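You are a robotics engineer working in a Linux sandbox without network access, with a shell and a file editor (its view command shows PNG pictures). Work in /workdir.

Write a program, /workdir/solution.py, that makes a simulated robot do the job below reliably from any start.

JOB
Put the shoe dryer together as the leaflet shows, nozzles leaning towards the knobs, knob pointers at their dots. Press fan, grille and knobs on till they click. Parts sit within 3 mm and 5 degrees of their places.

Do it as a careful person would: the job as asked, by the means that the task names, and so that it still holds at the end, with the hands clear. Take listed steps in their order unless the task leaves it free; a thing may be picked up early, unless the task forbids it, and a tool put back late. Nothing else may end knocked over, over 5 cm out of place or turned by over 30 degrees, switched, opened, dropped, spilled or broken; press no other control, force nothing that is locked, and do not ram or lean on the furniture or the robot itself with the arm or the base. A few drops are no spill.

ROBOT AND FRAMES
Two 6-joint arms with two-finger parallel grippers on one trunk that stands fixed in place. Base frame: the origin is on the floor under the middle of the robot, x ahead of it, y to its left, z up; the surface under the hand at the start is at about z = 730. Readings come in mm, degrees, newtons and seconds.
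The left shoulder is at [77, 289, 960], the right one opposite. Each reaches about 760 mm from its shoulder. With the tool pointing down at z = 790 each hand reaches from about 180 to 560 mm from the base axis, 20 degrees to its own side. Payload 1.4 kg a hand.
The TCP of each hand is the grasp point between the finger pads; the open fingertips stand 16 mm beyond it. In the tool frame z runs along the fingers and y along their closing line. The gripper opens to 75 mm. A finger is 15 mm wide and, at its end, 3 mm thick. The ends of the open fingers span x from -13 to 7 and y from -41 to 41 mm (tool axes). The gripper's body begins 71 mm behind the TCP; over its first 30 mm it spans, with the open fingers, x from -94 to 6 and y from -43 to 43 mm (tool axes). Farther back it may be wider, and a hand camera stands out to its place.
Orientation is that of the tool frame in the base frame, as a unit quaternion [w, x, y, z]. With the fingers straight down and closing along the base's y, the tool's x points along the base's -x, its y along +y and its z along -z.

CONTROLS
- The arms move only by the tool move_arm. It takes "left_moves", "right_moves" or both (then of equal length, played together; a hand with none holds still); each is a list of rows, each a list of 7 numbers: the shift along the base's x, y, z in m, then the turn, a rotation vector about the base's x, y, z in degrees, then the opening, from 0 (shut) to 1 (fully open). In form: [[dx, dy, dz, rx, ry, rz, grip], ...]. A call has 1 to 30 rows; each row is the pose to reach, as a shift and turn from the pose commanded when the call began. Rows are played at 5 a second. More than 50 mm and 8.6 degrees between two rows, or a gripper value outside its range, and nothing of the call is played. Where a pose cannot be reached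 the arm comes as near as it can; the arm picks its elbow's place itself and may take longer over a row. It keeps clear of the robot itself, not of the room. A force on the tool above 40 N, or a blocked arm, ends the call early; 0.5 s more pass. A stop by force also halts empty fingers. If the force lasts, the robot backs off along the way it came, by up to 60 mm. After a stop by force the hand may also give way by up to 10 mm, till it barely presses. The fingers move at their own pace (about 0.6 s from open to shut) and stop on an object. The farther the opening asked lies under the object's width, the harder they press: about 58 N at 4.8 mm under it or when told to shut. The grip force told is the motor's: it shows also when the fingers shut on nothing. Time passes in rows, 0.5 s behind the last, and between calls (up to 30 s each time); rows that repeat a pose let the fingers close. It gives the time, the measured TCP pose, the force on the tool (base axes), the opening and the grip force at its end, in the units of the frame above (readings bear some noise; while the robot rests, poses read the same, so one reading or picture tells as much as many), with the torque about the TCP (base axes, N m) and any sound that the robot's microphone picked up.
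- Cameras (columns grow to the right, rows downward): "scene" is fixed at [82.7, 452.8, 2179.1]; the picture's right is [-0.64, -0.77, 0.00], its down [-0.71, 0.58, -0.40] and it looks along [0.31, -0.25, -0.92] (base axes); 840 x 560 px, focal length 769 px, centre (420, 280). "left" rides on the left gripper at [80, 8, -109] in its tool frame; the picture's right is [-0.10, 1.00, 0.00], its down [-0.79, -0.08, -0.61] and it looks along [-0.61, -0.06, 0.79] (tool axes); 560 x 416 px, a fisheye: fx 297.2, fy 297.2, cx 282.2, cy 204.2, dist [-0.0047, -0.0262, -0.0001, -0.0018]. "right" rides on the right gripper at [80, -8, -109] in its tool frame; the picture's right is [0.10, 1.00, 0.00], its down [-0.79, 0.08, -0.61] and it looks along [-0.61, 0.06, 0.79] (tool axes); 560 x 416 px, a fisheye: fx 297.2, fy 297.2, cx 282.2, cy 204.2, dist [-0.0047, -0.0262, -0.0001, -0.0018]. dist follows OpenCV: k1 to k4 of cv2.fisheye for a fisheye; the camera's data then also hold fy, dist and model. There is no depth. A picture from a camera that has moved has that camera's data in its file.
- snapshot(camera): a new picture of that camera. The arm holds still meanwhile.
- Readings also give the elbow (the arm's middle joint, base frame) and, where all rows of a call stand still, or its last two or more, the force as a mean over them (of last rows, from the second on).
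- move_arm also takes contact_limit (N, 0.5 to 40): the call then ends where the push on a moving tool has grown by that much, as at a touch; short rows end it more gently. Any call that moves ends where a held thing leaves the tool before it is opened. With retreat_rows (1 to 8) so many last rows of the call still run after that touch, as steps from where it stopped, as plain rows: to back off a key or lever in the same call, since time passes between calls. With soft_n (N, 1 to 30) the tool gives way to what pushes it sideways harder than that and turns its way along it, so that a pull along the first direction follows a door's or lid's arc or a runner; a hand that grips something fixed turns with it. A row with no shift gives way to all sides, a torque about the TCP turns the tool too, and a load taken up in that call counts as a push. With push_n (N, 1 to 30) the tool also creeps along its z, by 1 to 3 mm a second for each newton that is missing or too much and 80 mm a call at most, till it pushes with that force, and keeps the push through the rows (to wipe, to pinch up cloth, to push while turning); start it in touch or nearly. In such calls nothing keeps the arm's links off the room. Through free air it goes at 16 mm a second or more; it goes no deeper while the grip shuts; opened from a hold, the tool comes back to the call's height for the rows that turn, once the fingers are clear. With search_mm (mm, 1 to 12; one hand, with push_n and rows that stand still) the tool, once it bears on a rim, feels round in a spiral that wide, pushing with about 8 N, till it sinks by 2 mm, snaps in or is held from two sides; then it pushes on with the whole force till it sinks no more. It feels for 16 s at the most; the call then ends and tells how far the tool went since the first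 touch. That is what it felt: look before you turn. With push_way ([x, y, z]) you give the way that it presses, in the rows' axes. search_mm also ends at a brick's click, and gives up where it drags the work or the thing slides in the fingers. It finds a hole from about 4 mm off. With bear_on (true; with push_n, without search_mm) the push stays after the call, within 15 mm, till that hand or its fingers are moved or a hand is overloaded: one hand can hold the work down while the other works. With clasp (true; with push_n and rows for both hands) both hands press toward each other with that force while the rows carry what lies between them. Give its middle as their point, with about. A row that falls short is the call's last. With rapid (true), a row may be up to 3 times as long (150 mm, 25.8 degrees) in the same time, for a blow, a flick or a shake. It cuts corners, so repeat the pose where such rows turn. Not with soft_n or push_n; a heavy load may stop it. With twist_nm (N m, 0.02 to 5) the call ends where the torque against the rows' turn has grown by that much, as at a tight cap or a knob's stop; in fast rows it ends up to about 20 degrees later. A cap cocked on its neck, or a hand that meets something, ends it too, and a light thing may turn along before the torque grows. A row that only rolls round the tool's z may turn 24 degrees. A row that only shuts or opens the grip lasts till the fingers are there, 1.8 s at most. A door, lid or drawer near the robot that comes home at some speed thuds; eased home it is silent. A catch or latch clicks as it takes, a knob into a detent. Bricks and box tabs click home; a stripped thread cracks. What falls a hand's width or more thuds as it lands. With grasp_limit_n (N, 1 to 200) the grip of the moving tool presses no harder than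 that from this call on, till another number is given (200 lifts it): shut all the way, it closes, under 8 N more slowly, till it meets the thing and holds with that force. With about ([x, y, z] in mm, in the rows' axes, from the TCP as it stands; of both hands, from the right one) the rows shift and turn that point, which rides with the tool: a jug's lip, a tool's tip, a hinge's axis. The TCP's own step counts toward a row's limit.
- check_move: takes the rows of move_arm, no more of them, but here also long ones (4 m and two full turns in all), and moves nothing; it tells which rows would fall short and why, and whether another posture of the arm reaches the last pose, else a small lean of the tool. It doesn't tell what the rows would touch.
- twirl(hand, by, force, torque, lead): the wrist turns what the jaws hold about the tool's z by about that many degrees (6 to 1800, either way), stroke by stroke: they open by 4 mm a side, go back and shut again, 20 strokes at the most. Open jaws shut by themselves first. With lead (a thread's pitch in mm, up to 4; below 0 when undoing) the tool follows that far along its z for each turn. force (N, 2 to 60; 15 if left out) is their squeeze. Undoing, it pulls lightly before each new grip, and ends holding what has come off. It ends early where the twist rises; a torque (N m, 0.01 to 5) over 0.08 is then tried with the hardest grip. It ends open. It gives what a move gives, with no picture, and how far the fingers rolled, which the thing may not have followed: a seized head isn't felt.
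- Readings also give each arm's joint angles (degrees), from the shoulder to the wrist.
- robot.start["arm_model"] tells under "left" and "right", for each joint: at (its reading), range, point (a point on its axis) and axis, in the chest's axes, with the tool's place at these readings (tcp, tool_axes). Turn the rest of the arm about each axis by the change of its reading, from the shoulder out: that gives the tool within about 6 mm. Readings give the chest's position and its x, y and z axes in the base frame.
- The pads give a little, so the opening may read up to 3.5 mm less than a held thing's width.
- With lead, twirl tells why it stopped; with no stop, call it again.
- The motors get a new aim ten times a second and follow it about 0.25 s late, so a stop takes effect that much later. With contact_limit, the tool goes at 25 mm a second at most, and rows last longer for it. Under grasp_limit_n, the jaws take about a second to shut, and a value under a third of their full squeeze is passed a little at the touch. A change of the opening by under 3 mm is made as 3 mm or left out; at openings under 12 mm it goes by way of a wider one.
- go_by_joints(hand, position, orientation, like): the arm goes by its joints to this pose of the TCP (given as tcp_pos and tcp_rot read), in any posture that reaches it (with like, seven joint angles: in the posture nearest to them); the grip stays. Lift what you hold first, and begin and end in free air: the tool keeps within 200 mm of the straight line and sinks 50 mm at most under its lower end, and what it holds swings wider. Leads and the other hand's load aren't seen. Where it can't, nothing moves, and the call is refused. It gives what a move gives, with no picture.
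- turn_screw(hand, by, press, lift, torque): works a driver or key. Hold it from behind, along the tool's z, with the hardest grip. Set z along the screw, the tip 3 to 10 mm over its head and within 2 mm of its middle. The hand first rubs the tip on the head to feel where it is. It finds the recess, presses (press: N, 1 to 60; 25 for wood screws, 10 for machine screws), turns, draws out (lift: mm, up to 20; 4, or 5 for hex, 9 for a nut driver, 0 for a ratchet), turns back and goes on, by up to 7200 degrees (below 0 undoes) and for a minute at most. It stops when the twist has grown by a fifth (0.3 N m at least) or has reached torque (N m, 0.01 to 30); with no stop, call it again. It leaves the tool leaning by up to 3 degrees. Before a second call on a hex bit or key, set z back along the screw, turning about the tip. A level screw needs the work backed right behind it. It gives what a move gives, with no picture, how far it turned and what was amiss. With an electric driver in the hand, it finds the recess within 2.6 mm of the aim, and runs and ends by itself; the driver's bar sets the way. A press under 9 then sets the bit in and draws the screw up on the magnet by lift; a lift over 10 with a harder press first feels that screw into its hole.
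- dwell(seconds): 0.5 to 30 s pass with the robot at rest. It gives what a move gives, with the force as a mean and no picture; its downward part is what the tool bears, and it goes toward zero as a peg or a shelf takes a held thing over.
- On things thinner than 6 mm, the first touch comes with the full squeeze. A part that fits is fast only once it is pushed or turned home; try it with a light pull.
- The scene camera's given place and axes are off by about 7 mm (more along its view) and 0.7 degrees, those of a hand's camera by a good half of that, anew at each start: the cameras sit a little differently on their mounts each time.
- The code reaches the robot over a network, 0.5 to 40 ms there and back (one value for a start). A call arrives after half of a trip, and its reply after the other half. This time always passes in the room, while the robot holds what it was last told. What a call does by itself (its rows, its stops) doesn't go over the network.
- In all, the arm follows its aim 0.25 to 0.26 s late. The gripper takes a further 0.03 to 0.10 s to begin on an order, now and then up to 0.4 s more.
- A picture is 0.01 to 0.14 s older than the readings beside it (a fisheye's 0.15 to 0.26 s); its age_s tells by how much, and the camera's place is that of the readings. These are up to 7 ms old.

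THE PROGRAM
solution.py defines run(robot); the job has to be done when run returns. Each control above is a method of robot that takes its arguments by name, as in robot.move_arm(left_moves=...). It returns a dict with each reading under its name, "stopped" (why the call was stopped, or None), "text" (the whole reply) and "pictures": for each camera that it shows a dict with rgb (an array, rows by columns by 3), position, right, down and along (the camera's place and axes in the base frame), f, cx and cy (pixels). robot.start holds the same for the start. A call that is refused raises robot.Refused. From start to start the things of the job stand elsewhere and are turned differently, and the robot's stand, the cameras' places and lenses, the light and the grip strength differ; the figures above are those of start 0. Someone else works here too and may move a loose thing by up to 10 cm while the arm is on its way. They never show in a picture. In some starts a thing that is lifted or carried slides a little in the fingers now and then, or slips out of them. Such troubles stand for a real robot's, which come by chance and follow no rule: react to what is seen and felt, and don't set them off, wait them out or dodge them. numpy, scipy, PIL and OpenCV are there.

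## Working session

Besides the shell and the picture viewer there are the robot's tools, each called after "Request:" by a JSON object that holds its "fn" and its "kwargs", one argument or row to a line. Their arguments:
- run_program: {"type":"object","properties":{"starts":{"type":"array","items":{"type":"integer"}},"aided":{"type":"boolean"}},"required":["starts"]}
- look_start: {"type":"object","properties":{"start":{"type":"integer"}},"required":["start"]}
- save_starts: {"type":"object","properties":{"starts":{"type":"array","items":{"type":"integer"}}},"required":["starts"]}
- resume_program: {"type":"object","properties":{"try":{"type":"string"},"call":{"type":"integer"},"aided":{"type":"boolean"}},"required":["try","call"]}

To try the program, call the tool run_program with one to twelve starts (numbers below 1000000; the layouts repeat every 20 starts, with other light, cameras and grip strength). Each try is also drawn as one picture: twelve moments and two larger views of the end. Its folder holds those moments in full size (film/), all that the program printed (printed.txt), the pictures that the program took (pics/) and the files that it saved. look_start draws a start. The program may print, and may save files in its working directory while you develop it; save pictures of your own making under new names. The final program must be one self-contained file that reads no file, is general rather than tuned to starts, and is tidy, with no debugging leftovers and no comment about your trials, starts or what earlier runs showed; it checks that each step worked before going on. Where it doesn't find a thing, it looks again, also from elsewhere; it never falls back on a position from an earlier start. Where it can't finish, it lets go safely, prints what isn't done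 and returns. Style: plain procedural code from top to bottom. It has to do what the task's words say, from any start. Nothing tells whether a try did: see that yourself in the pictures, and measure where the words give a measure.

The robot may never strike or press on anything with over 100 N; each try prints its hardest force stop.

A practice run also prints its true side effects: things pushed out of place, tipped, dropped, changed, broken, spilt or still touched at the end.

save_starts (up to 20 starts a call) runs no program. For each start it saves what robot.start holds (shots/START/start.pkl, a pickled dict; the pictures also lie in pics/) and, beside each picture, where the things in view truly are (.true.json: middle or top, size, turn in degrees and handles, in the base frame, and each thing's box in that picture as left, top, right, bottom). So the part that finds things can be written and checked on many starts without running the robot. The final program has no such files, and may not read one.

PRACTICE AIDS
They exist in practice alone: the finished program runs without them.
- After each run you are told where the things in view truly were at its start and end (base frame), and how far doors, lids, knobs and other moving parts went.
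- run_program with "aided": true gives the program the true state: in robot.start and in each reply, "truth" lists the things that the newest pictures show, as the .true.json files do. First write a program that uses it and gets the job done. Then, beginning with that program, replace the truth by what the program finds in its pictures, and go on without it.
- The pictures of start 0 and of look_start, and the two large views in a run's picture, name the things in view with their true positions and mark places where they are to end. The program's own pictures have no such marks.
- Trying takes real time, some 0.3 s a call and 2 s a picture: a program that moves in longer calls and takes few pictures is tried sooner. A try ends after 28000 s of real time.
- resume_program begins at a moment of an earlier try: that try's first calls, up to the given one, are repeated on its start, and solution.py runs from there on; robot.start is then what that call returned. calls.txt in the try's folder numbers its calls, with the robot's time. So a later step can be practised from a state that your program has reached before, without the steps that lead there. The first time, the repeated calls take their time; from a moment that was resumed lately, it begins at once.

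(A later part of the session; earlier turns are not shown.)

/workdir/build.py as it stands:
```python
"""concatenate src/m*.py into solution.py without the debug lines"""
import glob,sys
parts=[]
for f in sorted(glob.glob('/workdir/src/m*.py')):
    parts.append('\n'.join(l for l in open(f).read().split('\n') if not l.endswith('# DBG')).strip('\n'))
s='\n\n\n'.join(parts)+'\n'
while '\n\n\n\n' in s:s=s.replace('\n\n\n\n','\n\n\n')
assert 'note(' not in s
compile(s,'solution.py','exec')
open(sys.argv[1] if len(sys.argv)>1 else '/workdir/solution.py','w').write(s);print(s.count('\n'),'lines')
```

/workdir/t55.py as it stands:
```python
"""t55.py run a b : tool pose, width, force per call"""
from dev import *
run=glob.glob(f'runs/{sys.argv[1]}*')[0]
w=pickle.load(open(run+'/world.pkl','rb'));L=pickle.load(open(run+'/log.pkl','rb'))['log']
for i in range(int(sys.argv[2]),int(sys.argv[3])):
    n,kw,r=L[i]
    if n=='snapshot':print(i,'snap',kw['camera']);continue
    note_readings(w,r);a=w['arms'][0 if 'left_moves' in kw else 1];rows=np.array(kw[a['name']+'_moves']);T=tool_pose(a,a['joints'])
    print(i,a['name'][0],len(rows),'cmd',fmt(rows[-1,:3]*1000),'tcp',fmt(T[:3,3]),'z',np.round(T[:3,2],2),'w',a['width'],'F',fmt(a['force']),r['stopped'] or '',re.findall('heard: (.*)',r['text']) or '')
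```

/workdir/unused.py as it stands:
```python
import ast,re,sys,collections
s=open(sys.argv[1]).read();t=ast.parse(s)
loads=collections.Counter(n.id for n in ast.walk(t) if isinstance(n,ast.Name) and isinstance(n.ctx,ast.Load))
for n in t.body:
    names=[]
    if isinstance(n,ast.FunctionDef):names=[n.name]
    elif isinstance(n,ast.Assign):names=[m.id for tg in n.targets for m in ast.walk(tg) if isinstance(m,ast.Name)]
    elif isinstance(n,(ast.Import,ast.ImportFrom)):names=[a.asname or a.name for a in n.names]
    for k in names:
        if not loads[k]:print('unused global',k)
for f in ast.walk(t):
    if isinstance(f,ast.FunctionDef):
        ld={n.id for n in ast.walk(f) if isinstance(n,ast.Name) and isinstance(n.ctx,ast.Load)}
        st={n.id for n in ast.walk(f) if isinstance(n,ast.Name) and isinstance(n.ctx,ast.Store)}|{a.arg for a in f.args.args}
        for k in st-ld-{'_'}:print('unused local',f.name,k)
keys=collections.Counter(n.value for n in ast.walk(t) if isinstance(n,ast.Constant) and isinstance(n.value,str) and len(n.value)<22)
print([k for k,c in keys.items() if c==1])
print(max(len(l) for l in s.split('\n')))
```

Request:
{"fn": "resume_program", "kwargs": {
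  "try": "032_start100",
  "call": 349,
  "aided": true
}}

```text
start 100: the program ran to its end; ended at 1342 s after 174 calls; force stops 0; side effects: none; picture: runs/035_start100/film.png
truly, at the start (base frame, mm): long duct middle [598.0, 379.0, 792.0], turned 178.0 degrees; dryer nozzle middle [701.0, -236.0, 749.0], turned -166.0 degrees; long duct middle [715.0, 108.0, 749.0], turned -178.0 degrees; dryer nozzle middle [533.0, -356.0, 784.0], turned -2.0 degrees; long duct middle [703.0, 57.0, 744.0], turned 63.0 degrees; dryer nozzle middle [451.0, -279.0, 784.0], turned -48.0 degrees; long duct middle [455.0, 334.0, 792.0], turned 98.0 degrees; dryer nozzle middle [466.0, -380.0, 784.0], turned 73.0 degrees; short duct middle [407.0, 231.0, 780.0], turned -44.0 degrees; charcoal cartridge middle [528.0, 337.0, 763.0], turned 179.0 degrees; short duct middle [311.0, 204.0, 780.0], turned -8.0 degrees; charcoal cartridge middle [633.0, 200.0, 752.0], turned -10.0 degrees; dust filter middle [353.0, -364.0, 748.0], turned 118.0 degrees; heat knob middle [340.0, 93.0, 750.0], turned -178.0 degrees; timer knob middle [332.0, -90.0, 750.0], turned 112.0 degrees; fan wheel middle [338.0, -236.0, 753.0], turned 59.0 degrees
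truly, at the end (base frame, mm): long duct middle [608.0, 457.0, 744.0], turned 175.0 degrees; dryer nozzle middle [701.0, -236.0, 749.0], turned -166.0 degrees; long duct middle [703.0, 122.0, 746.0], turned 117.0 degrees; dryer nozzle middle [533.0, -356.0, 784.0], turned -2.0 degrees; long duct middle [331.0, 10.0, 755.0], turned -132.0 degrees; dryer nozzle middle [451.0, -279.0, 784.0], turned -48.0 degrees; long duct middle [455.0, 334.0, 792.0], turned 98.0 degrees; dryer nozzle middle [466.0, -380.0, 784.0], turned 73.0 degrees; short duct middle [407.0, 231.0, 780.0], turned -44.0 degrees; charcoal cartridge middle [528.0, 337.0, 763.0], turned 179.0 degrees; short duct middle [311.0, 204.0, 780.0], turned -8.0 degrees; charcoal cartridge middle [633.0, 200.0, 752.0], turned -10.0 degrees; dust filter middle [353.0, -364.0, 748.0], turned 118.0 degrees; heat knob middle [340.0, 93.0, 750.0], turned -178.0 degrees; timer knob middle [332.0, -90.0, 750.0], turned 112.0 degrees; fan wheel middle [338.0, -236.0, 753.0], turned 60.0 degrees
[('long duct', array([-45., 343.,  -8.])), (np.str_('long duct'), array([203., 131., -54.])), (np.str_('long duct'), array([108., 465., -54.])), ('long duct', array([-166.,   18.,  -43.]))]
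Not fitted: fan wheel, dust filter, grille, cartridge, heat knob, timer knob, long duct, short duct, nozzle
172 calls 362 s
```

```bash
cd /workdir && python3 sm.py 035_start100 | tail -80 && cat runs/035_start100/notes.txt | tail -60
```

```text
== runs/035_start100
 closer#0(q0.51) closer#1(q0.56) closer#2(q0.48,e7,t151/0) closer#3(q0.45,e7,t143/0) found found
lo> r @127 [170,-150,-55] z0.0 sk30 sl110: load#5(q0.52,e6) load#6(q0.44,e6) load#7(q0.45,e5)
plain: 
fingers left [0.2 -0.7 -2.6] 87
fingers right [-0.9 -0.5 -0.6] 87
found timer knob [-167.1 -80.4 -50.0] 1.00 1.30
found heat knob [-159.5 102.0 -49.8] 1.00 1.23
found cartridge [29.2 345.8 -37.0] 1.00 1.11
found cartridge [134.3 208.3 -48.2] 1.00 1.07
found nozzle [207.1 -231.2 -49.2] 0.05 1.05
found long duct [-44.7 342.9 -7.7] 1.00 1.01
found fan wheel [-161.0 -228.4 -48.6] 1.00 0.97
found nozzle [-43.7 -266.6 -10.9] 1.00 0.97
found grille [-184.4 287.9 -50.2] 1.00 0.97
found nozzle [-38.3 -368.8 -10.9] 1.00 0.95
found dust filter [-144.8 -355.0 -53.6] 1.00 0.91
found long duct [202.9 131.1 -54.0] 0.03 0.88
found short duct [-91.6 240.1 -17.5] 1.00 0.87
found long duct [108.4 465.2 -54.1] 0.00 0.83
found long duct [169.4 -150.9 -54.6] 0.01 0.71
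found nozzle [33.6 -340.7 -13.2] -0.89 0.57
closer long duct [-0.3 -0.4 -0.2 -0.1 0.1 1.4] 0.51 6 ERR[0.1 -0.2 -0.5] tilt 90/90 #0
closer long duct [-0.0 -0.1 -0.1 0.1 -0.1 0.9] 0.56 8 ERR[0.1 -0.2 -0.4] tilt 90/90 #1
closer nozzle [-2.6 2.1 3.8 -10.2 -20.1 27.2] 0.48 6 ERR[-4.8 1.4 4.2] tilt 151/0 #2
closer nozzle [-5.9 -2.4 1.3 -3.5 -26.3 27.9] 0.45 8 ERR[-5.7 2.2 4.3] tilt 143/0 #3
found nozzle [34.2 -341.0 -11.6] 1.00 1.01
found short duct [-187.4 213.2 -17.4] 1.00 0.90
early long duct [169.9 -150.4 -54.7]
MOVE long duct right [169.9 -150.4 -54.7] 0.01 to [-126.6 -19.4 -44.1] 0.00 skew 30.00 slant 110.00 2 127 248.79
check long duct [0.3 0.1 0.4 -0.5 0.5 -0.1] 0.44 0.50 ERR[0.3 -0.2 -0.0] tilt 90/90 #4
shut long duct 35.40 35.60 [-0.5 -0.3 -0.0] [0.0 0.2 2.0]
load long duct [0.9 -2.1 0.6 8.6 0.5 -2.0] 0.47 0.52  1 ERR[-4.9 0.7 2.4] tilt 90/91 #5
route 11 9.07 5.56 127.75 70.79 [143.4 -135.3 -23.4] [-144.8 -2.7 6.5]
load long duct [-0.0 0.1 -0.1 -0.5 0.1 -0.1] 0.36 0.44  1 ERR[5.0 -2.1 1.7] tilt 90/90 #6
load long duct [-0.2 -0.2 -0.2 0.8 0.0 -0.4] 0.36 0.45  1 ERR[4.4 -1.1 2.3] tilt 90/90 #7
closer long duct [-2.3 3.9 -0.1 -0.9 1.0 -0.0] 0.80 3 ERR[0.8 -0.1 -0.1] tilt 90/90 #8
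base left [0.0 0.0 -0.1 0.0 0.0 -0.0] 193 1
base left [0.0 -0.0 0.0 -0.0 -0.0 -0.0] 200 1
base left [-0.1 0.8 0.1 -0.0 -0.0 -0.1] 178 1
base right [0.4 1.0 -0.0 -0.0 -0.0 0.2] 160 1
```

```bash
cd /workdir && ls; ls runs/035_start100; wc -l src/*.py; cat t79.py
```

```text
__pycache__
ba.py
ba1.py
ba2.py
build.py
cal6.py
dev.py
dyn1.py
e1.py
e2.py
e3.py
early_run.py
ed.py
exp_peck.py
exp_search.py
exp_wall.py
full_run.py
geo1.py
kin1.py
kin2.py
kin3.py
lib0.py
mont.py
pics
rec.py
replay.py
runs
shape1.py
shape2.py
shape3.py
shots
sil.py
sm.py
solution.py
src
start0
stub.py
survey_run.py
t1.py
t10.py
t11.py
t12.py
t13.py
t14.py
t15.py
t16.py
t17.py
t18.py
t19.py
t2.py
t20.py
t21.py
t22.py
t23.py
t24.py
t25.py
t26.py
t27.py
t28.py
t29.py
t3.py
t30.py
t31.py
t32.py
t33.py
t34.py
t35.py
t36.py
t37.py
t38.py
t39.py
t4.py
t40.py
t41.py
t42.py
t43.py
t44.py
t45.py
t46.py
t47.py
t48.py
t49.py
t5.py
t50.py
t51.py
t52.py
t53.py
t54.py
t55.py
t56.py
t57.py
t58.py
t59.py
t6.py
t60.py
t61.py
t62.py
t63.py
t64.py
t65.py
t66.py
t67.py
t68.py
t69.py
t7.py
t70.py
t71.py
t72.py
t73.py
t74.py
t75.py
t76.py
t77.py
t78.py
t79.py
t8.py
t80.py
t81.py
t82.py
t83.py
t84.py
t85.py
t86.py
t87.py
t9.py
tmp
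tv.py
unused.py
calls.txt
film
film.png
log.pkl
notes.txt
pics
printed.txt
solution.py
tiles.pkl
world.pkl
    99 src/m01_geometry.py
   101 src/m02_camera.py
   124 src/m03_kit.py
   261 src/m04_arm.py
   120 src/m05_shapes.py
   263 src/m06_travel.py
   402 src/m07_seeing.py
   438 src/m08_planning.py
   284 src/m09_finding.py
   280 src/m10_handling.py
   182 src/m11_job.py
  2554 total
"""when did things change place (from truth in snapshots)"""
from dev import *
run='runs/'+sys.argv[1];L=pickle.load(open(run+'/log.pkl','rb'))['log'];w=pickle.load(open(run+'/world.pkl','rb'))
o=np.mean([inv(a['stand'])[:3,3] for a in w['arms']],0);o=np.array([round((o[0]-399)/50)*50+399,round((o[1]+59)/50)*50-59,799.])
near=np.array(list(map(float,sys.argv[3:5])));last=None
for i,(n,k,r) in enumerate(L):
    T=[t for t in (r.get('truth') or []) if TN.get(t['name'],t['name'])==sys.argv[2] and norm((np.array(t['centre'])-o)[:2]-near)<float(sys.argv[5])]
    if T:
        cur=[(tuple((np.array(t['centre'])-o).round()),t['tilt']) for t in T]
        if cur!=last:print(i,'(last seen before at',locals().get('seen'),')',cur)
        last=cur;seen=i
```

```bash
cd /workdir && python3 t79.py 035_start100 "long duct" 100 420 120; python3 t55.py 035_start100 2>&1 | head -40; cat solution.py; cat early_run.py; head -30 runs/035_start100/calls.txt | cut -c1-200; sed -n 345,356p runs/035_start100/calls.txt | cut -c1-250
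```

```text
0 (last seen before at None ) [((np.float64(99.0), np.float64(388.0), np.float64(-7.0)), 0)]
1 (last seen before at 0 ) [((np.float64(109.0), np.float64(466.0), np.float64(-55.0)), 90)]
Traceback (most recent call last):
  File "/workdir/t55.py", line 5, in <module>
    for i in range(int(sys.argv[2]),int(sys.argv[3])):
                       ~~~~~~~~^^^
IndexError: list index out of range
import sys;sys.path.insert(0,"/workdir")
from early_run import run
import sys
sys.path.insert(0,'/workdir')
import dev,full_run
def run(robot):
    pics={h:robot.snapshot(camera=h)['pictures'][h] for h in ('left','right')}
    robot.start=dict(robot.dwell(seconds=0.5),pictures=pics)
    dev.assemble=lambda w:(dev.fetch_early(w,dev.open_steps(w)),print([(p['kind'],dev.middle_of(p).round()) for p in w['parts'] if p['kind']=='long duct']))
    full_run.run(robot)
1 3.4 s move_arm
2 7.1 s move_arm
3 11.4 s move_arm
4 11.4 s snapshot
5 13.9 s move_arm
6 13.9 s snapshot
7 17.2 s move_arm
8 17.2 s snapshot
9 19.4 s move_arm
10 19.4 s snapshot
11 22.7 s move_arm
12 22.7 s snapshot
13 27.7 s move_arm
14 27.7 s snapshot
15 29.8 s move_arm
16 29.8 s snapshot
17 36.5 s move_arm
18 40.0 s move_arm
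19 40.0 s snapshot
20 42.5 s move_arm
21 42.5 s snapshot
22 45.4 s move_arm
23 45.4 s snapshot
24 47.4 s move_arm
25 47.4 s snapshot
26 51.5 s move_arm
27 51.5 s snapshot
28 55.5 s move_arm
29 55.5 s snapshot
30 58.4 s move_arm
345 926.4 s move_arm
346 926.4 s snapshot
347 933.1 s move_arm
348 934.4 s move_arm
349 934.4 s snapshot
350 934.4 s snapshot
351 934.5 s snapshot
352 935.5 s dwell
353 941.0 s move_arm
354 942.3 s move_arm
355 946.6 s move_arm
356 946.6 s snapshot
```

View /workdir/runs/035_start100/film.png

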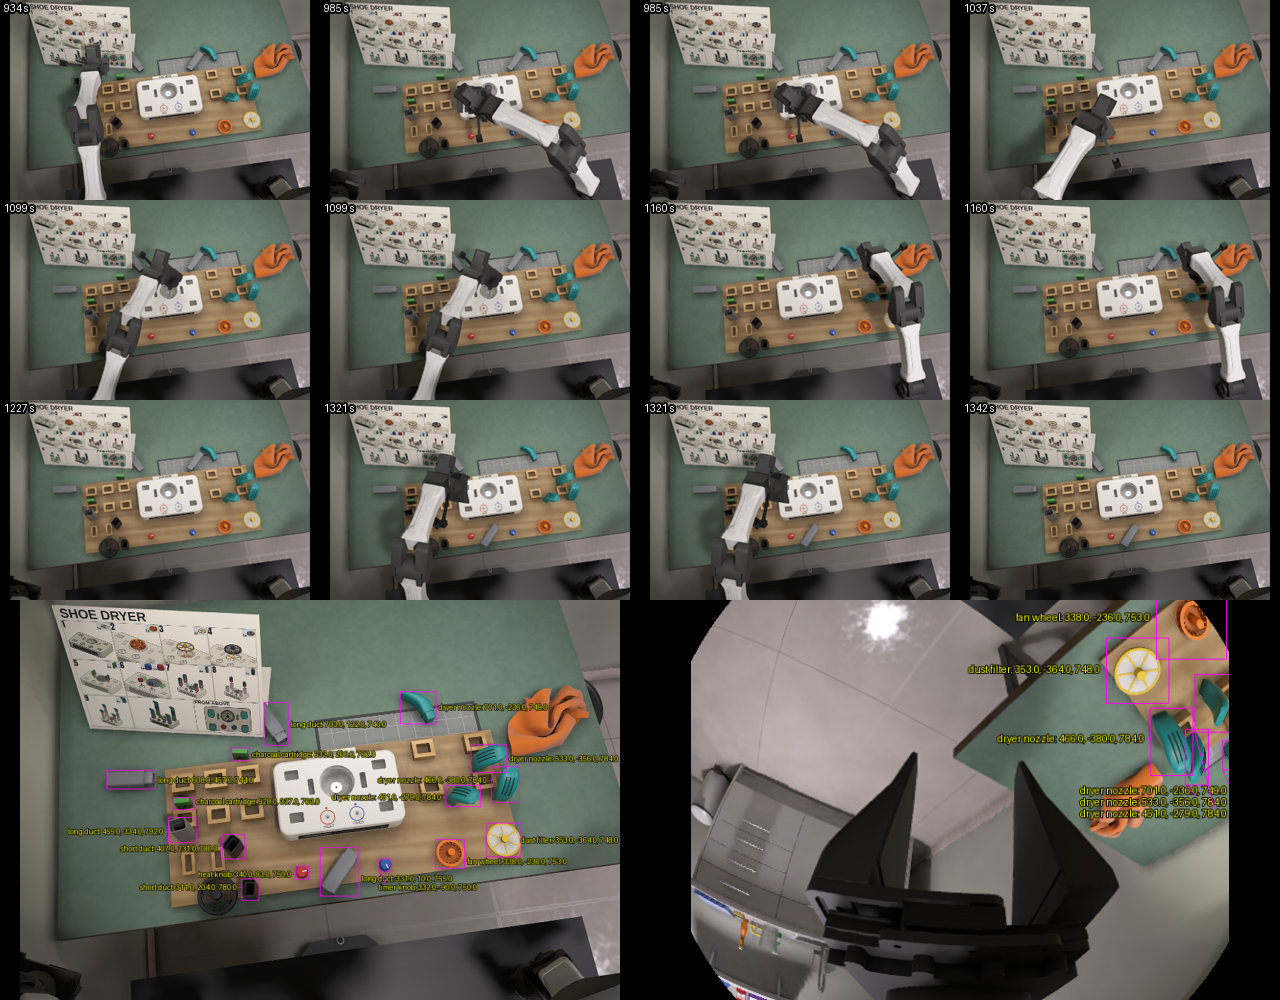

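```bash
cd /workdir && cat t39.py; export OMP_NUM_THREADS=1; (python3 t39.py 0 4 12 > tmp/dry_a.txt 2>&1 &) ; python3 t39.py 2 10 > tmp/dry_b.txt 2>&1; sleep 100; cat tmp/dry_a.txt tmp/dry_b.txt | cut -c1-200
```

```text
"""kinematic dry run of the planner on saved surveys"""
from dev import *
import dev
from t22 import light_world
for s in map(int,sys.argv[1:]):
    w,d=light_world(s);w['time']=0;w['steps']=leaflet_steps();w['t0']=t=time.time();out=[]
    for a in w['arms']:a['held']=None
    def co(world,m):
        if 'step' in m:return sl(world,m)
        p=m['part'];out.append(f"{p['kind'][0]}{p['kind'][1]}:{m['arm']['name'][0]}"+(f"s{m['skew']:.0f}" if m['skew'] else '')+(f"/{m['slant']:.0f}" if m['slant']>50 else '')+('' if m['last'] else '>'))
        p['pose']=m['to']['rest']
        if m['last']:p['fitted']=True;m['goal']['part']=p
        else:p['detours']=p.get('detours',0)+1
    def sl(world,m):
        p=m['part'];out.append(f"SLIDE{m['press']}:{m['arm']['name'][0]}{fmt(m['step'][:2])}");p['pose']=m['change']@p['pose'];p['slides']=p.get('slides',0)+1
    dev.slide=sl;dev.carry_out=co;dev.find_again=lambda *a:None;dev.look_for_missing=lambda *a:None
    dev.note=lambda tag,v,k,p,*r:out.append(tag.upper()) if tag in('early','NO PLAN') else None
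    dev.check_stack=dev.check_base=lambda *a:None;assemble(w);left=[k for k,_ in open_steps(w)]
    print(s,d['origin'][:2],' '.join(out),'LEFT' if left else '',[(p['kind'],middle_of(p).round(),round(tilt_of(p['pose']))) for p in spare_parts(w,left[0])] if left else '',round(time.time()-t),flush=True)
0 [499.  -9.] EARLY SLIDE4:l[-39.4 6.9] EARLY SLIDE4:r[-0.0 -220.0] EARLY lo:rs32/120> fa:r du:r gr:l ca:l ca:l he:l ti:r lo:l lo:ls30/120> lo:r/55 lo:l lo:r/70 sh:l sh:r no:r/130> no:r> no:l/55 no:r 
2 [399. -59.] EARLY SLIDE4:l[25.7 30.6] fa:r du:r gr:r ca:l ca:l he:r ti:l lo:l lo:l/110> lo:r/60 lo:l/120> lo:r/50 lo:l/95> lo:l/50 sh:l sh:r no:rs41/135> no:r no:r no:r no:r/60   258
10 [449.  41.] EARLY SLIDE4:r[-105.0 0.0] fa:r> fa:r du:r gr:l ca:l ca:l he:l ti:l lo:l/85> lo:l lo:l/50 lo:l lo:l/120> lo:r/55 sh:l/120> sh:r/65 sh:r/55 no:r> no:l/55 no:r> no:r> no:r no:l/85> no:r> 
```

```bash
cd /workdir && cat src/m11_job.py
```

```text
# ---------------------------------------------------------------- the job

EASY = 3.5
TIME_ALLOWED, MOST_MOVES = 6000, 120


def spare_parts(world, kind=None):
    return [part for part in world['parts'] if 'fitted' not in part and kind in (None, part['kind'])]


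def last_place(world, part):
    return dict(world['steps'])[part['kind']][-1]


def first_of(moves):
    return next((move for move in moves if move is not None), None)


def carry_out(world, move):
    """Slide a part, or take it and put it down again: at its goal or, where that fails, at a spare place.

    After any trouble, the base and the stack that the part is meant for are looked at too.
    """
    if 'step' in move:
        return slide(world, move)
    note('MOVE', None, move['part']['kind'], None, move['arm']['name'], middle_of(move['part']), move['part']['pose'][Z, Z], 'to', move['to']['pose'][:3, 3], move['to']['pose'][Z, Z], 'skew', move['skew'], 'slant', move['slant'], len(move['chain']), len(getattr(world['robot'], 'log', [])), time.time() - world['t0'])  # DBG
    if not (take(world, move) and deliver(world, move)):
        check_base(world)
        check_stack(world, move['goal']['pose'][:2, 3])


def deliver(world, move):
    """Put the held part down, by another move if this one fails, and see how it lies. True if all went as planned."""
    arm, part, goal = move['arm'], move['part'], move['goal']
    for attempt in range(4):
        if put(world, move):
            views = [look(world, arm)]
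            if not move['last']:
                part['detours'] = part.get('detours', 0) + 1
                find_again(world, part, views)
                return attempt == 0
            seated = check_seat(world, part, move['to'], views)
            if seated or goal['clicks']:
                goal['part'], part['fitted'] = part, True
            return seated and attempt == 0
        note('NOT PUT', None, part['kind'], None)  # DBG
        if not still_held(world, arm):
            return False
        if move['last']:
            goal.setdefault('missed by ' + arm['name'], []).append(move['last grasp'])
        aside = not check_load(world, arm) or attempt > 0 or 'tried' in move['to'] or world['time'] > TIME_ALLOWED
        move = plan_moves(world, part, goal, True, aside)[1] or move
    put_back(world, arm, move)
    return False


def put_back(world, arm, move):
    """Lower the held part onto a free spot of the board, as it is held, and let it go there."""
    part = arm['held']
    solids = obstacles(world, arm, [part])
    spots = [place(shift(*spot['pose'][:2, 3]) @ rot(Z, yaw) @ set_down(part['kind'], frame(part['pose'][:3, :3], 0)))
             for spot in spare_places('grille', solids, world['random']) for yaw in range(-90, 91, 30)]
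    tools = np.array([spot['pose'] for spot in spots]) @ inv(arm['in hand'])
    room = np.minimum(joint_room(arm, tools), joint_room(arm, shift(z=LIFT) @ tools))
    room[room > 0] = np.minimum(room[room > 0], arm_clearance(arm, joints_for(arm, tools[room > 0]), load_spheres(arm), solids) + 9)
    if not any(put(world, dict(move, to=spots[k])) for k in np.argsort(-room)[:4] if still_held(world, arm)):
        let_go(world, arm, move)
    find_again(world, part)


def next_move(world, kind, places):
    """The first move towards the first of the places, with the parts shared out among them in the easiest way."""
    parts = spare_parts(world, kind)
    plans = [[plan_moves(world, part, goal, False) for part in parts] for goal in places[:len(parts)]]
    chosen = linear_sum_assignment([[min(cost, 2 * EASY) for cost, _ in row] for row in plans])[1][0]
    cost, move = plans[0][chosen]
    for part in parts[chosen:] + parts[:chosen]:
        if cost < EASY or (move is not None and part is not parts[chosen]):
            break
        cost, move = min([(cost, move), plan_moves(world, part, places[0], True)], key=lambda plan: plan[0])
    note('plan', None, kind, None, cost, [c for c, _ in plans[0]])  # DBG
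    return move


def clearing_move(world, part, goal):
    """A move that gets another part out of the way of this one; None if there is none."""
    near = sorted(spare_parts(world), key=lambda other: norm(middle_of(other) - middle_of(part)))[1:4]
    near = [other for other in near if norm(middle_of(other) - middle_of(part)) < 160]
    keep_free = [solid(*middle_of(part)[:2], 130, 130, TABLE, 0, 130)]
    return first_of(plan_moves(world, other, last_place(world, other), True, True, keep_free)[1]
                    for without in [[other] for other in near] + [near] * (len(near) > 1)
                    if plan_moves(world, part, goal, True, without=without)[1] is not None for other in without)


def early_move(world, part, goal, built, gone):
    """A move for a part that would be hard to take once these solids are built and those parts gone; else None."""
    if cost_to_take(world, part, part['pose'], SKEWS[:1], built, gone) < 1.5:
        return None
    now, later = cost_to_take(world, part, part['pose'], SKEWS), cost_to_take(world, part, part['pose'], SKEWS, built, gone)
    move = plan_moves(world, part, goal, True, True, built)[1] if later > now + 0.7 else None
    if move is None and later == np.inf:
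        return plan_slide(world, part, goal) or clearing_move(world, part, goal)
    return safer(world, move)


def fetch_early(world, steps):
    """Move to spare places those parts that the growing dryer would bar the way to."""
    built, gone, began = [], [], world['time']
    for kind, places in steps:
        built += [body for goal in places[:-1] for body in moved(goal['pose'], SHAPES[kind]['solids'])]
        for _ in range(3 * len(places)):
            move = first_of(early_move(world, part, places[-1], built, gone) for part in spare_parts(world, kind))
            if move is None or world['time'] > TIME_ALLOWED:
                break
            note('early', None, kind, None, middle_of(move['part']))  # DBG
            carry_out(world, move)
        built += moved(places[-1]['pose'], SHAPES[kind]['solids'])
        gone += spare_parts(world, kind)
    if world['time'] > began:
        check_base(world)


def move_out_of_place(world, kind, goal):
    """A move for a loose part that lies in or over the goal; None if there is none."""
    way_in = shift(z=goal['depth'] + np.array([4.0, 20])) @ goal['pose']
    for part in spare_parts(world):
        if sphere_clearance(way_in, SHAPES[kind]['spheres'], moved(part['pose'], SHAPES[part['kind']]['solids'])).min() < 0:
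            other_kind = part['kind'] != kind
            return plan_moves(world, part, last_place(world, part) if other_kind else goal, True, other_kind)[1]
    return None


def work_on(world, kind, empty):
    """Make a move towards filling the first of these empty places. False if no way is left."""
    if not spare_parts(world, kind):
        look_for_missing(world)
    if not spare_parts(world, kind):
        return False
    move = (move_out_of_place(world, kind, empty[0])
            or safer(world, next_move(world, kind, empty))
            or first_of(plan_slide(world, part, empty[0]) for part in spare_parts(world, kind))
            or first_of(clearing_move(world, part, empty[0]) for part in spare_parts(world, kind)))
    if move is not None:
        carry_out(world, move)
        return True
    note('NO PLAN', None, kind, None)  # DBG
    for part in spare_parts(world, kind):
        find_again(world, part)
    empty[0]['dead ends'] = empty[0].get('dead ends', 0) + 1
    return empty[0]['dead ends'] < 3


def open_steps(world):
    """The leaflet's steps that are not done: a kind of part and its empty places."""
    steps = [(kind, [goal for goal in places if 'part' not in goal]) for kind, places in world['steps']]
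    return [(kind, empty) for kind, empty in steps if empty]


def assemble(world):
    """Work on the first step that isn't done, till the stacks are seen to stand complete or no way is left."""
    clear_before = ['fan wheel', 'long duct']
    for _ in range(MOST_MOVES):
        if not open_steps(world) or world['time'] > TIME_ALLOWED:
            return
        kind, empty = open_steps(world)[0]
        if kind in clear_before:
            clear_before.remove(kind)
            fetch_early(world, open_steps(world))
        if not work_on(world, kind, empty):
            return
        for socket in [] if open_steps(world) else SOCKETS:
            check_stack(world, socket)


def run(robot):
    world = new_world(robot)
    if survey(world):
        assemble(world)
    for arm in world['arms']:
        park(world, arm)
    left_out = [kind for kind, _ in open_steps(world)]
    print('Not fitted: ' + ', '.join(left_out) if left_out else 'The shoe dryer is put together.')
```

```bash
cd /workdir && sleep 200; cat tmp/dry_a.txt tmp/dry_b.txt; pgrep -af t39; python3 build.py && python3 unused.py solution.py; wc solution.py; cp solution.py tmp/built_036.py; mkdir -p tmp/src_backup10 && cp src/*.py tmp/src_backup10/
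```

```text
0 [499.  -9.] EARLY SLIDE4:l[-39.4 6.9] EARLY SLIDE4:r[-0.0 -220.0] EARLY lo:rs32/120> fa:r du:r gr:l ca:l ca:l he:l ti:r lo:l lo:ls30/120> lo:r/55 lo:l lo:r/70 sh:l sh:r no:r/130> no:r> no:l/55 no:r no:r/72 no:r   147
4 [449.  41.] fa:l du:r gr:l ca:l ca:l SLIDE4:l[0.0 150.0] he:ls21/110> he:l/70> he:l ti:l lo:l lo:ls32/120> lo:r/50 lo:l lo:l/125> lo:l/80 sh:l sh:r no:r no:r no:r no:r   393
2 [399. -59.] EARLY SLIDE4:l[25.7 30.6] fa:r du:r gr:r ca:l ca:l he:r ti:l lo:l lo:l/110> lo:r/60 lo:l/120> lo:r/50 lo:l/95> lo:l/50 sh:l sh:r no:rs41/135> no:r no:r no:r no:r/60   258
10 [449.  41.] EARLY SLIDE4:r[-105.0 0.0] fa:r> fa:r du:r gr:l ca:l ca:l he:l ti:l lo:l/85> lo:l lo:l/50 lo:l lo:l/120> lo:r/55 sh:l/120> sh:r/65 sh:r/55 no:r> no:l/55 no:r> no:r> no:r no:l/85> no:r> no:r no:r   145
2525 lines
['left', 'heard: (.*)', 'ni,nij->nj', 'position', 'out of reach', '_joint angles', '_tcp_rot', '_gripper_width', 'down', 'along', 'A move was refused:', 'ij', 'Not fitted: ', '_mean force', 'f', 'fy', 'cx', 'cy', '_tcp_pos', '_ft_force', ', ', '_moves', 'constant']
133
  2525  16800 131339 solution.py
```

Request:
{"fn": "run_program", "kwargs": {
  "starts": [110,111,113,114,115,116]
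}}

```text
start 110: the program ran to its end; ended at 1868 s after 1045 calls; force stops 0; side effects: none; picture: runs/036_start110/film.png
truly, at the start (base frame, mm): long duct middle [625.0, 399.0, 747.0], turned 94.0 degrees; dryer nozzle middle [605.0, -135.0, 773.0], turned -30.0 degrees; long duct middle [595.0, 317.0, 781.0], turned 104.0 degrees; dryer nozzle middle [503.0, -339.0, 784.0], turned 95.0 degrees; long duct middle [389.0, 215.0, 792.0], turned 157.0 degrees; dryer nozzle middle [463.0, -130.0, 752.0], turned 89.0 degrees; long duct middle [321.0, 524.0, 744.0], turned -6.0 degrees; dryer nozzle middle [409.0, -223.0, 784.0], turned 86.0 degrees; short duct middle [656.0, 219.0, 748.0], turned -160.0 degrees; charcoal cartridge middle [264.0, 354.0, 763.0], turned 93.0 degrees; short duct middle [597.0, 98.0, 769.0], turned -95.0 degrees; charcoal cartridge middle [308.0, 332.0, 763.0], turned -21.0 degrees; dust filter middle [279.0, -313.0, 748.0], turned -62.0 degrees; heat knob middle [287.0, 89.0, 750.0], turned -20.0 degrees; timer knob middle [287.0, -24.0, 750.0], turned 101.0 degrees; fan wheel middle [245.0, -111.0, 751.0], turned 19.0 degrees
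truly, at the end (base frame, mm): long duct middle [400.0, -57.0, 832.0], turned 90.0 degrees; dryer nozzle middle [484.0, -58.0, 969.0], turned -90.0 degrees; long duct middle [498.0, 139.0, 832.0], turned 90.0 degrees; dryer nozzle middle [485.0, 139.0, 969.0], turned -92.0 degrees; long duct middle [400.0, 139.0, 832.0], turned 91.0 degrees; dryer nozzle middle [386.0, -57.0, 909.0], turned -91.0 degrees; long duct middle [498.0, -57.0, 832.0], turned -90.0 degrees; dryer nozzle middle [386.0, 138.0, 909.0], turned -89.0 degrees; short duct middle [497.0, -57.0, 905.0], turned -90.0 degrees; charcoal cartridge middle [466.0, -16.0, 793.0], turned -90.0 degrees; short duct middle [498.0, 139.0, 905.0], turned -92.0 degrees; charcoal cartridge middle [466.0, 100.0, 793.0], turned 90.0 degrees; dust filter middle [470.0, 41.0, 796.0], turned -84.0 degrees; heat knob middle [392.0, 73.0, 808.0], turned -90.0 degrees; timer knob middle [392.0, 9.0, 808.0], turned -90.0 degrees; fan grille middle [470.0, 41.0, 808.0], turned -88.0 degrees
The shoe dryer is put together.

start 111: the program ran to its end; ended at 1999 s after 1081 calls; force stops 0; side effects: none; picture: runs/036_start111/film.png
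truly, at the start (base frame, mm): long duct middle [607.0, 347.0, 781.0], turned 168.0 degrees; dryer nozzle middle [631.0, -131.0, 741.0], turned 68.0 degrees; long duct middle [267.0, 129.0, 792.0], turned 169.0 degrees; dryer nozzle middle [607.0, -329.0, 773.0], turned 113.0 degrees; long duct middle [652.0, 145.0, 744.0], turned -94.0 degrees; dryer nozzle middle [430.0, -224.0, 786.0], turned -90.0 degrees; long duct middle [280.0, 340.0, 792.0], turned -76.0 degrees; dryer nozzle middle [404.0, -338.0, 785.0], turned -2.0 degrees; short duct middle [443.0, 261.0, 782.0], turned -90.0 degrees; charcoal cartridge middle [415.0, 301.0, 763.0], turned -100.0 degrees; short duct middle [488.0, 241.0, 781.0], turned -10.0 degrees; charcoal cartridge middle [279.0, 175.0, 763.0], turned -98.0 degrees; dust filter middle [291.0, -311.0, 748.0], turned 0.0 degrees; heat knob middle [258.0, 60.0, 750.0], turned 119.0 degrees; timer knob middle [289.0, -24.0, 750.0], turned -60.0 degrees; fan wheel middle [275.0, -174.0, 753.0], turned -176.0 degrees
truly, at the end (base frame, mm): long duct middle [498.0, 89.0, 832.0], turned 90.0 degrees; dryer nozzle middle [386.0, 90.0, 909.0], turned -90.0 degrees; long duct middle [400.0, -107.0, 832.0], turned 90.0 degrees; dryer nozzle middle [484.0, 89.0, 969.0], turned -90.0 degrees; long duct middle [498.0, -107.0, 832.0], turned 90.0 degrees; dryer nozzle middle [484.0, -106.0, 969.0], turned -91.0 degrees; long duct middle [400.0, 90.0, 832.0], turned -90.0 degrees; dryer nozzle middle [386.0, -108.0, 909.0], turned -90.0 degrees; short duct middle [498.0, -107.0, 905.0], turned -91.0 degrees; charcoal cartridge middle [466.0, 49.0, 793.0], turned 90.0 degrees; short duct middle [497.0, 90.0, 905.0], turned -90.0 degrees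; charcoal cartridge middle [466.0, -67.0, 793.0], turned -90.0 degrees; dust filter middle [469.0, -9.0, 796.0], turned -42.0 degrees; heat knob middle [392.0, 23.0, 808.0], turned -91.0 degrees; timer knob middle [392.0, -41.0, 808.0], turned -90.0 degrees; fan grille middle [470.0, -9.0, 808.0], turned 16.0 degrees
The shoe dryer is put together.

start 113: the program ran to its end; ended at 1554 s after 870 calls; force stops 0; side effects: none; picture: runs/036_start113/film.png
truly, at the start (base frame, mm): long duct middle [627.0, 293.0, 744.0], turned -115.0 degrees; dryer nozzle middle [615.0, -136.0, 773.0], turned 99.0 degrees; long duct middle [560.0, 220.0, 793.0], turned 136.0 degrees; dryer nozzle middle [668.0, -397.0, 741.0], turned 38.0 degrees; long duct middle [401.0, 202.0, 793.0], turned 154.0 degrees; dryer nozzle middle [430.0, -224.0, 786.0], turned -90.0 degrees; long duct middle [369.0, 472.0, 748.0], turned -76.0 degrees; dryer nozzle middle [403.0, -291.0, 784.0], turned -175.0 degrees; short duct middle [258.0, 271.0, 780.0], turned -94.0 degrees; charcoal cartridge middle [323.0, 362.0, 763.0], turned -63.0 degrees; short duct middle [482.0, 203.0, 780.0], turned -104.0 degrees; charcoal cartridge middle [437.0, 152.0, 763.0], turned -83.0 degrees; dust filter middle [295.0, -380.0, 748.0], turned -152.0 degrees; heat knob middle [284.0, 113.0, 750.0], turned -39.0 degrees; timer knob middle [261.0, -37.0, 750.0], turned 116.0 degrees; fan wheel middle [309.0, -179.0, 753.0], turned 42.0 degrees
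truly, at the end (base frame, mm): long duct middle [498.0, -107.0, 832.0], turned -90.0 degrees; dryer nozzle middle [484.0, 90.0, 969.0], turned -91.0 degrees; long duct middle [498.0, 90.0, 832.0], turned 90.0 degrees; dryer nozzle middle [386.0, 89.0, 909.0], turned -90.0 degrees; long duct middle [400.0, 89.0, 832.0], turned 90.0 degrees; dryer nozzle middle [386.0, -108.0, 909.0], turned -90.0 degrees; long duct middle [400.0, -107.0, 832.0], turned -90.0 degrees; dryer nozzle middle [484.0, -107.0, 969.0], turned -91.0 degrees; short duct middle [498.0, -107.0, 905.0], turned -91.0 degrees; charcoal cartridge middle [466.0, -67.0, 793.0], turned -90.0 degrees; short duct middle [497.0, 90.0, 905.0], turned -90.0 degrees; charcoal cartridge middle [466.0, 49.0, 793.0], turned -90.0 degrees; dust filter middle [470.0, -10.0, 796.0], turned 159.0 degrees; heat knob middle [392.0, 23.0, 808.0], turned -92.0 degrees; timer knob middle [392.0, -41.0, 808.0], turned -92.0 degrees; fan grille middle [470.0, -9.0, 808.0], turned 107.0 degrees
The shoe dryer is put together.

start 114: the program ran to its end; ended at 1600 s after 873 calls; force stops 0; side effects: none; picture: runs/036_start114/film.png
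truly, at the start (base frame, mm): long duct middle [635.0, 430.0, 781.0], turned -91.0 degrees; dryer nozzle middle [647.0, -97.0, 773.0], turned 165.0 degrees; long duct middle [672.0, 341.0, 760.0], turned 147.0 degrees; dryer nozzle middle [663.0, -258.0, 773.0], turned 30.0 degrees; long duct middle [618.0, 212.0, 792.0], turned -179.0 degrees; dryer nozzle middle [545.0, -138.0, 784.0], turned 75.0 degrees; long duct middle [437.0, 529.0, 744.0], turned -151.0 degrees; dryer nozzle middle [476.0, -232.0, 784.0], turned -38.0 degrees; short duct middle [661.0, 159.0, 753.0], turned 175.0 degrees; charcoal cartridge middle [342.0, 422.0, 763.0], turned 1.0 degrees; short duct middle [493.0, 236.0, 782.0], turned -90.0 degrees; charcoal cartridge middle [370.0, 94.0, 763.0], turned 55.0 degrees; dust filter middle [396.0, -329.0, 748.0], turned 160.0 degrees; heat knob middle [322.0, 102.0, 750.0], turned 28.0 degrees; timer knob middle [369.0, 33.0, 750.0], turned -111.0 degrees; fan wheel middle [297.0, -151.0, 752.0], turned 179.0 degrees
truly, at the end (base frame, mm): long duct middle [548.0, 139.0, 832.0], turned -90.0 degrees; dryer nozzle middle [534.0, -57.0, 969.0], turned -87.0 degrees; long duct middle [450.0, -57.0, 832.0], turned -90.0 degrees; dryer nozzle middle [535.0, 139.0, 969.0], turned -90.0 degrees; long duct middle [450.0, 139.0, 832.0], turned 90.0 degrees; dryer nozzle middle [437.0, 139.0, 909.0], turned -90.0 degrees; long duct middle [548.0, -57.0, 832.0], turned 91.0 degrees; dryer nozzle middle [436.0, -57.0, 909.0], turned -89.0 degrees; short duct middle [548.0, -56.0, 905.0], turned -87.0 degrees; charcoal cartridge middle [516.0, 99.0, 793.0], turned -90.0 degrees; short duct middle [548.0, 139.0, 905.0], turned -90.0 degrees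; charcoal cartridge middle [516.0, -17.0, 793.0], turned 90.0 degrees; dust filter middle [520.0, 42.0, 796.0], turned -178.0 degrees; heat knob middle [442.0, 73.0, 808.0], turned -89.0 degrees; timer knob middle [442.0, 9.0, 808.0], turned -91.0 degrees; fan grille middle [520.0, 41.0, 808.0], turned -169.0 degrees
The shoe dryer is put together.

start 115: the program ran to its end; ended at 1504 s after 884 calls; force stops 0; side effects: none; picture: runs/036_start115/film.png
truly, at the start (base frame, mm): long duct middle [445.0, 375.0, 744.0], turned -121.0 degrees; dryer nozzle middle [589.0, -341.0, 773.0], turned -168.0 degrees; long duct middle [594.0, -22.0, 781.0], turned -24.0 degrees; dryer nozzle middle [597.0, -441.0, 773.0], turned -7.0 degrees; long duct middle [528.0, 136.0, 794.0], turned -90.0 degrees; dryer nozzle middle [490.0, -307.0, 760.0], turned -121.0 degrees; long duct middle [288.0, 244.0, 792.0], turned 107.0 degrees; dryer nozzle middle [462.0, -419.0, 763.0], turned -106.0 degrees; short duct middle [627.0, 164.0, 748.0], turned -25.0 degrees; charcoal cartridge middle [384.0, 265.0, 763.0], turned 130.0 degrees; short duct middle [392.0, 212.0, 780.0], turned -88.0 degrees; charcoal cartridge middle [600.0, 55.0, 752.0], turned 169.0 degrees; dust filter middle [260.0, -363.0, 748.0], turned 93.0 degrees; heat knob middle [308.0, -19.0, 750.0], turned -55.0 degrees; timer knob middle [327.0, -115.0, 750.0], turned 152.0 degrees; fan wheel middle [272.0, -192.0, 753.0], turned -66.0 degrees
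truly, at the end (base frame, mm): long duct middle [498.0, -157.0, 832.0], turned 90.0 degrees; dryer nozzle middle [386.0, -157.0, 909.0], turned -90.0 degrees; long duct middle [400.0, -157.0, 832.0], turned -90.0 degrees; dryer nozzle middle [387.0, 38.0, 909.0], turned -90.0 degrees; long duct middle [498.0, 39.0, 832.0], turned -90.0 degrees; dryer nozzle middle [485.0, 39.0, 969.0], turned -88.0 degrees; long duct middle [400.0, 39.0, 832.0], turned 90.0 degrees; dryer nozzle middle [484.0, -157.0, 969.0], turned -88.0 degrees; short duct middle [498.0, -157.0, 905.0], turned 92.0 degrees; charcoal cartridge middle [466.0, -117.0, 793.0], turned 90.0 degrees; short duct middle [498.0, 39.0, 905.0], turned -88.0 degrees; charcoal cartridge middle [466.0, -1.0, 793.0], turned 90.0 degrees; dust filter middle [470.0, -58.0, 796.0], turned -72.0 degrees; heat knob middle [392.0, -27.0, 808.0], turned -91.0 degrees; timer knob middle [392.0, -91.0, 808.0], turned -90.0 degrees; fan grille middle [470.0, -59.0, 808.0], turned -123.0 degrees
The shoe dryer is put together.

start 116: the program ran to its end; ended at 1640 s after 883 calls; force stops 0; side effects: none; picture: runs/036_start116/film.png
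truly, at the start (base frame, mm): long duct middle [598.0, 339.0, 781.0], turned 12.0 degrees; dryer nozzle middle [533.0, -232.0, 784.0], turned -101.0 degrees; long duct middle [489.0, 231.0, 792.0], turned -90.0 degrees; dryer nozzle middle [528.0, -407.0, 751.0], turned 69.0 degrees; long duct middle [623.0, 197.0, 755.0], turned -93.0 degrees; dryer nozzle middle [491.0, -209.0, 760.0], turned -132.0 degrees; long duct middle [392.0, 406.0, 792.0], turned -103.0 degrees; dryer nozzle middle [384.0, -362.0, 757.0], turned 104.0 degrees; short duct middle [405.0, 259.0, 781.0], turned -117.0 degrees; charcoal cartridge middle [274.0, 344.0, 763.0], turned 142.0 degrees; short duct middle [610.0, 256.0, 769.0], turned -176.0 degrees; charcoal cartridge middle [304.0, 290.0, 763.0], turned -31.0 degrees; dust filter middle [280.0, -310.0, 748.0], turned 97.0 degrees; heat knob middle [260.0, 79.0, 750.0], turned 119.0 degrees; timer knob middle [232.0, 37.0, 742.0], turned 88.0 degrees; fan wheel middle [263.0, -94.0, 753.0], turned -71.0 degrees
truly, at the end (base frame, mm): long duct middle [400.0, -57.0, 832.0], turned -91.0 degrees; dryer nozzle middle [484.0, -57.0, 969.0], turned -90.0 degrees; long duct middle [400.0, 139.0, 832.0], turned -89.0 degrees; dryer nozzle middle [386.0, 138.0, 909.0], turned -88.0 degrees; long duct middle [498.0, -57.0, 832.0], turned -90.0 degrees; dryer nozzle middle [387.0, -56.0, 909.0], turned -90.0 degrees; long duct middle [498.0, 139.0, 832.0], turned -90.0 degrees; dryer nozzle middle [486.0, 138.0, 969.0], turned -90.0 degrees; short duct middle [497.0, -57.0, 905.0], turned -90.0 degrees; charcoal cartridge middle [466.0, 100.0, 793.0], turned 90.0 degrees; short duct middle [499.0, 138.0, 905.0], turned 90.0 degrees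; charcoal cartridge middle [466.0, -17.0, 793.0], turned -89.0 degrees; dust filter middle [470.0, 42.0, 796.0], turned 175.0 degrees; heat knob middle [392.0, 73.0, 808.0], turned -90.0 degrees; timer knob middle [392.0, 9.0, 808.0], turned -90.0 degrees; fan grille middle [470.0, 41.0, 808.0], turned -17.0 degrees
The shoe dryer is put together.
```

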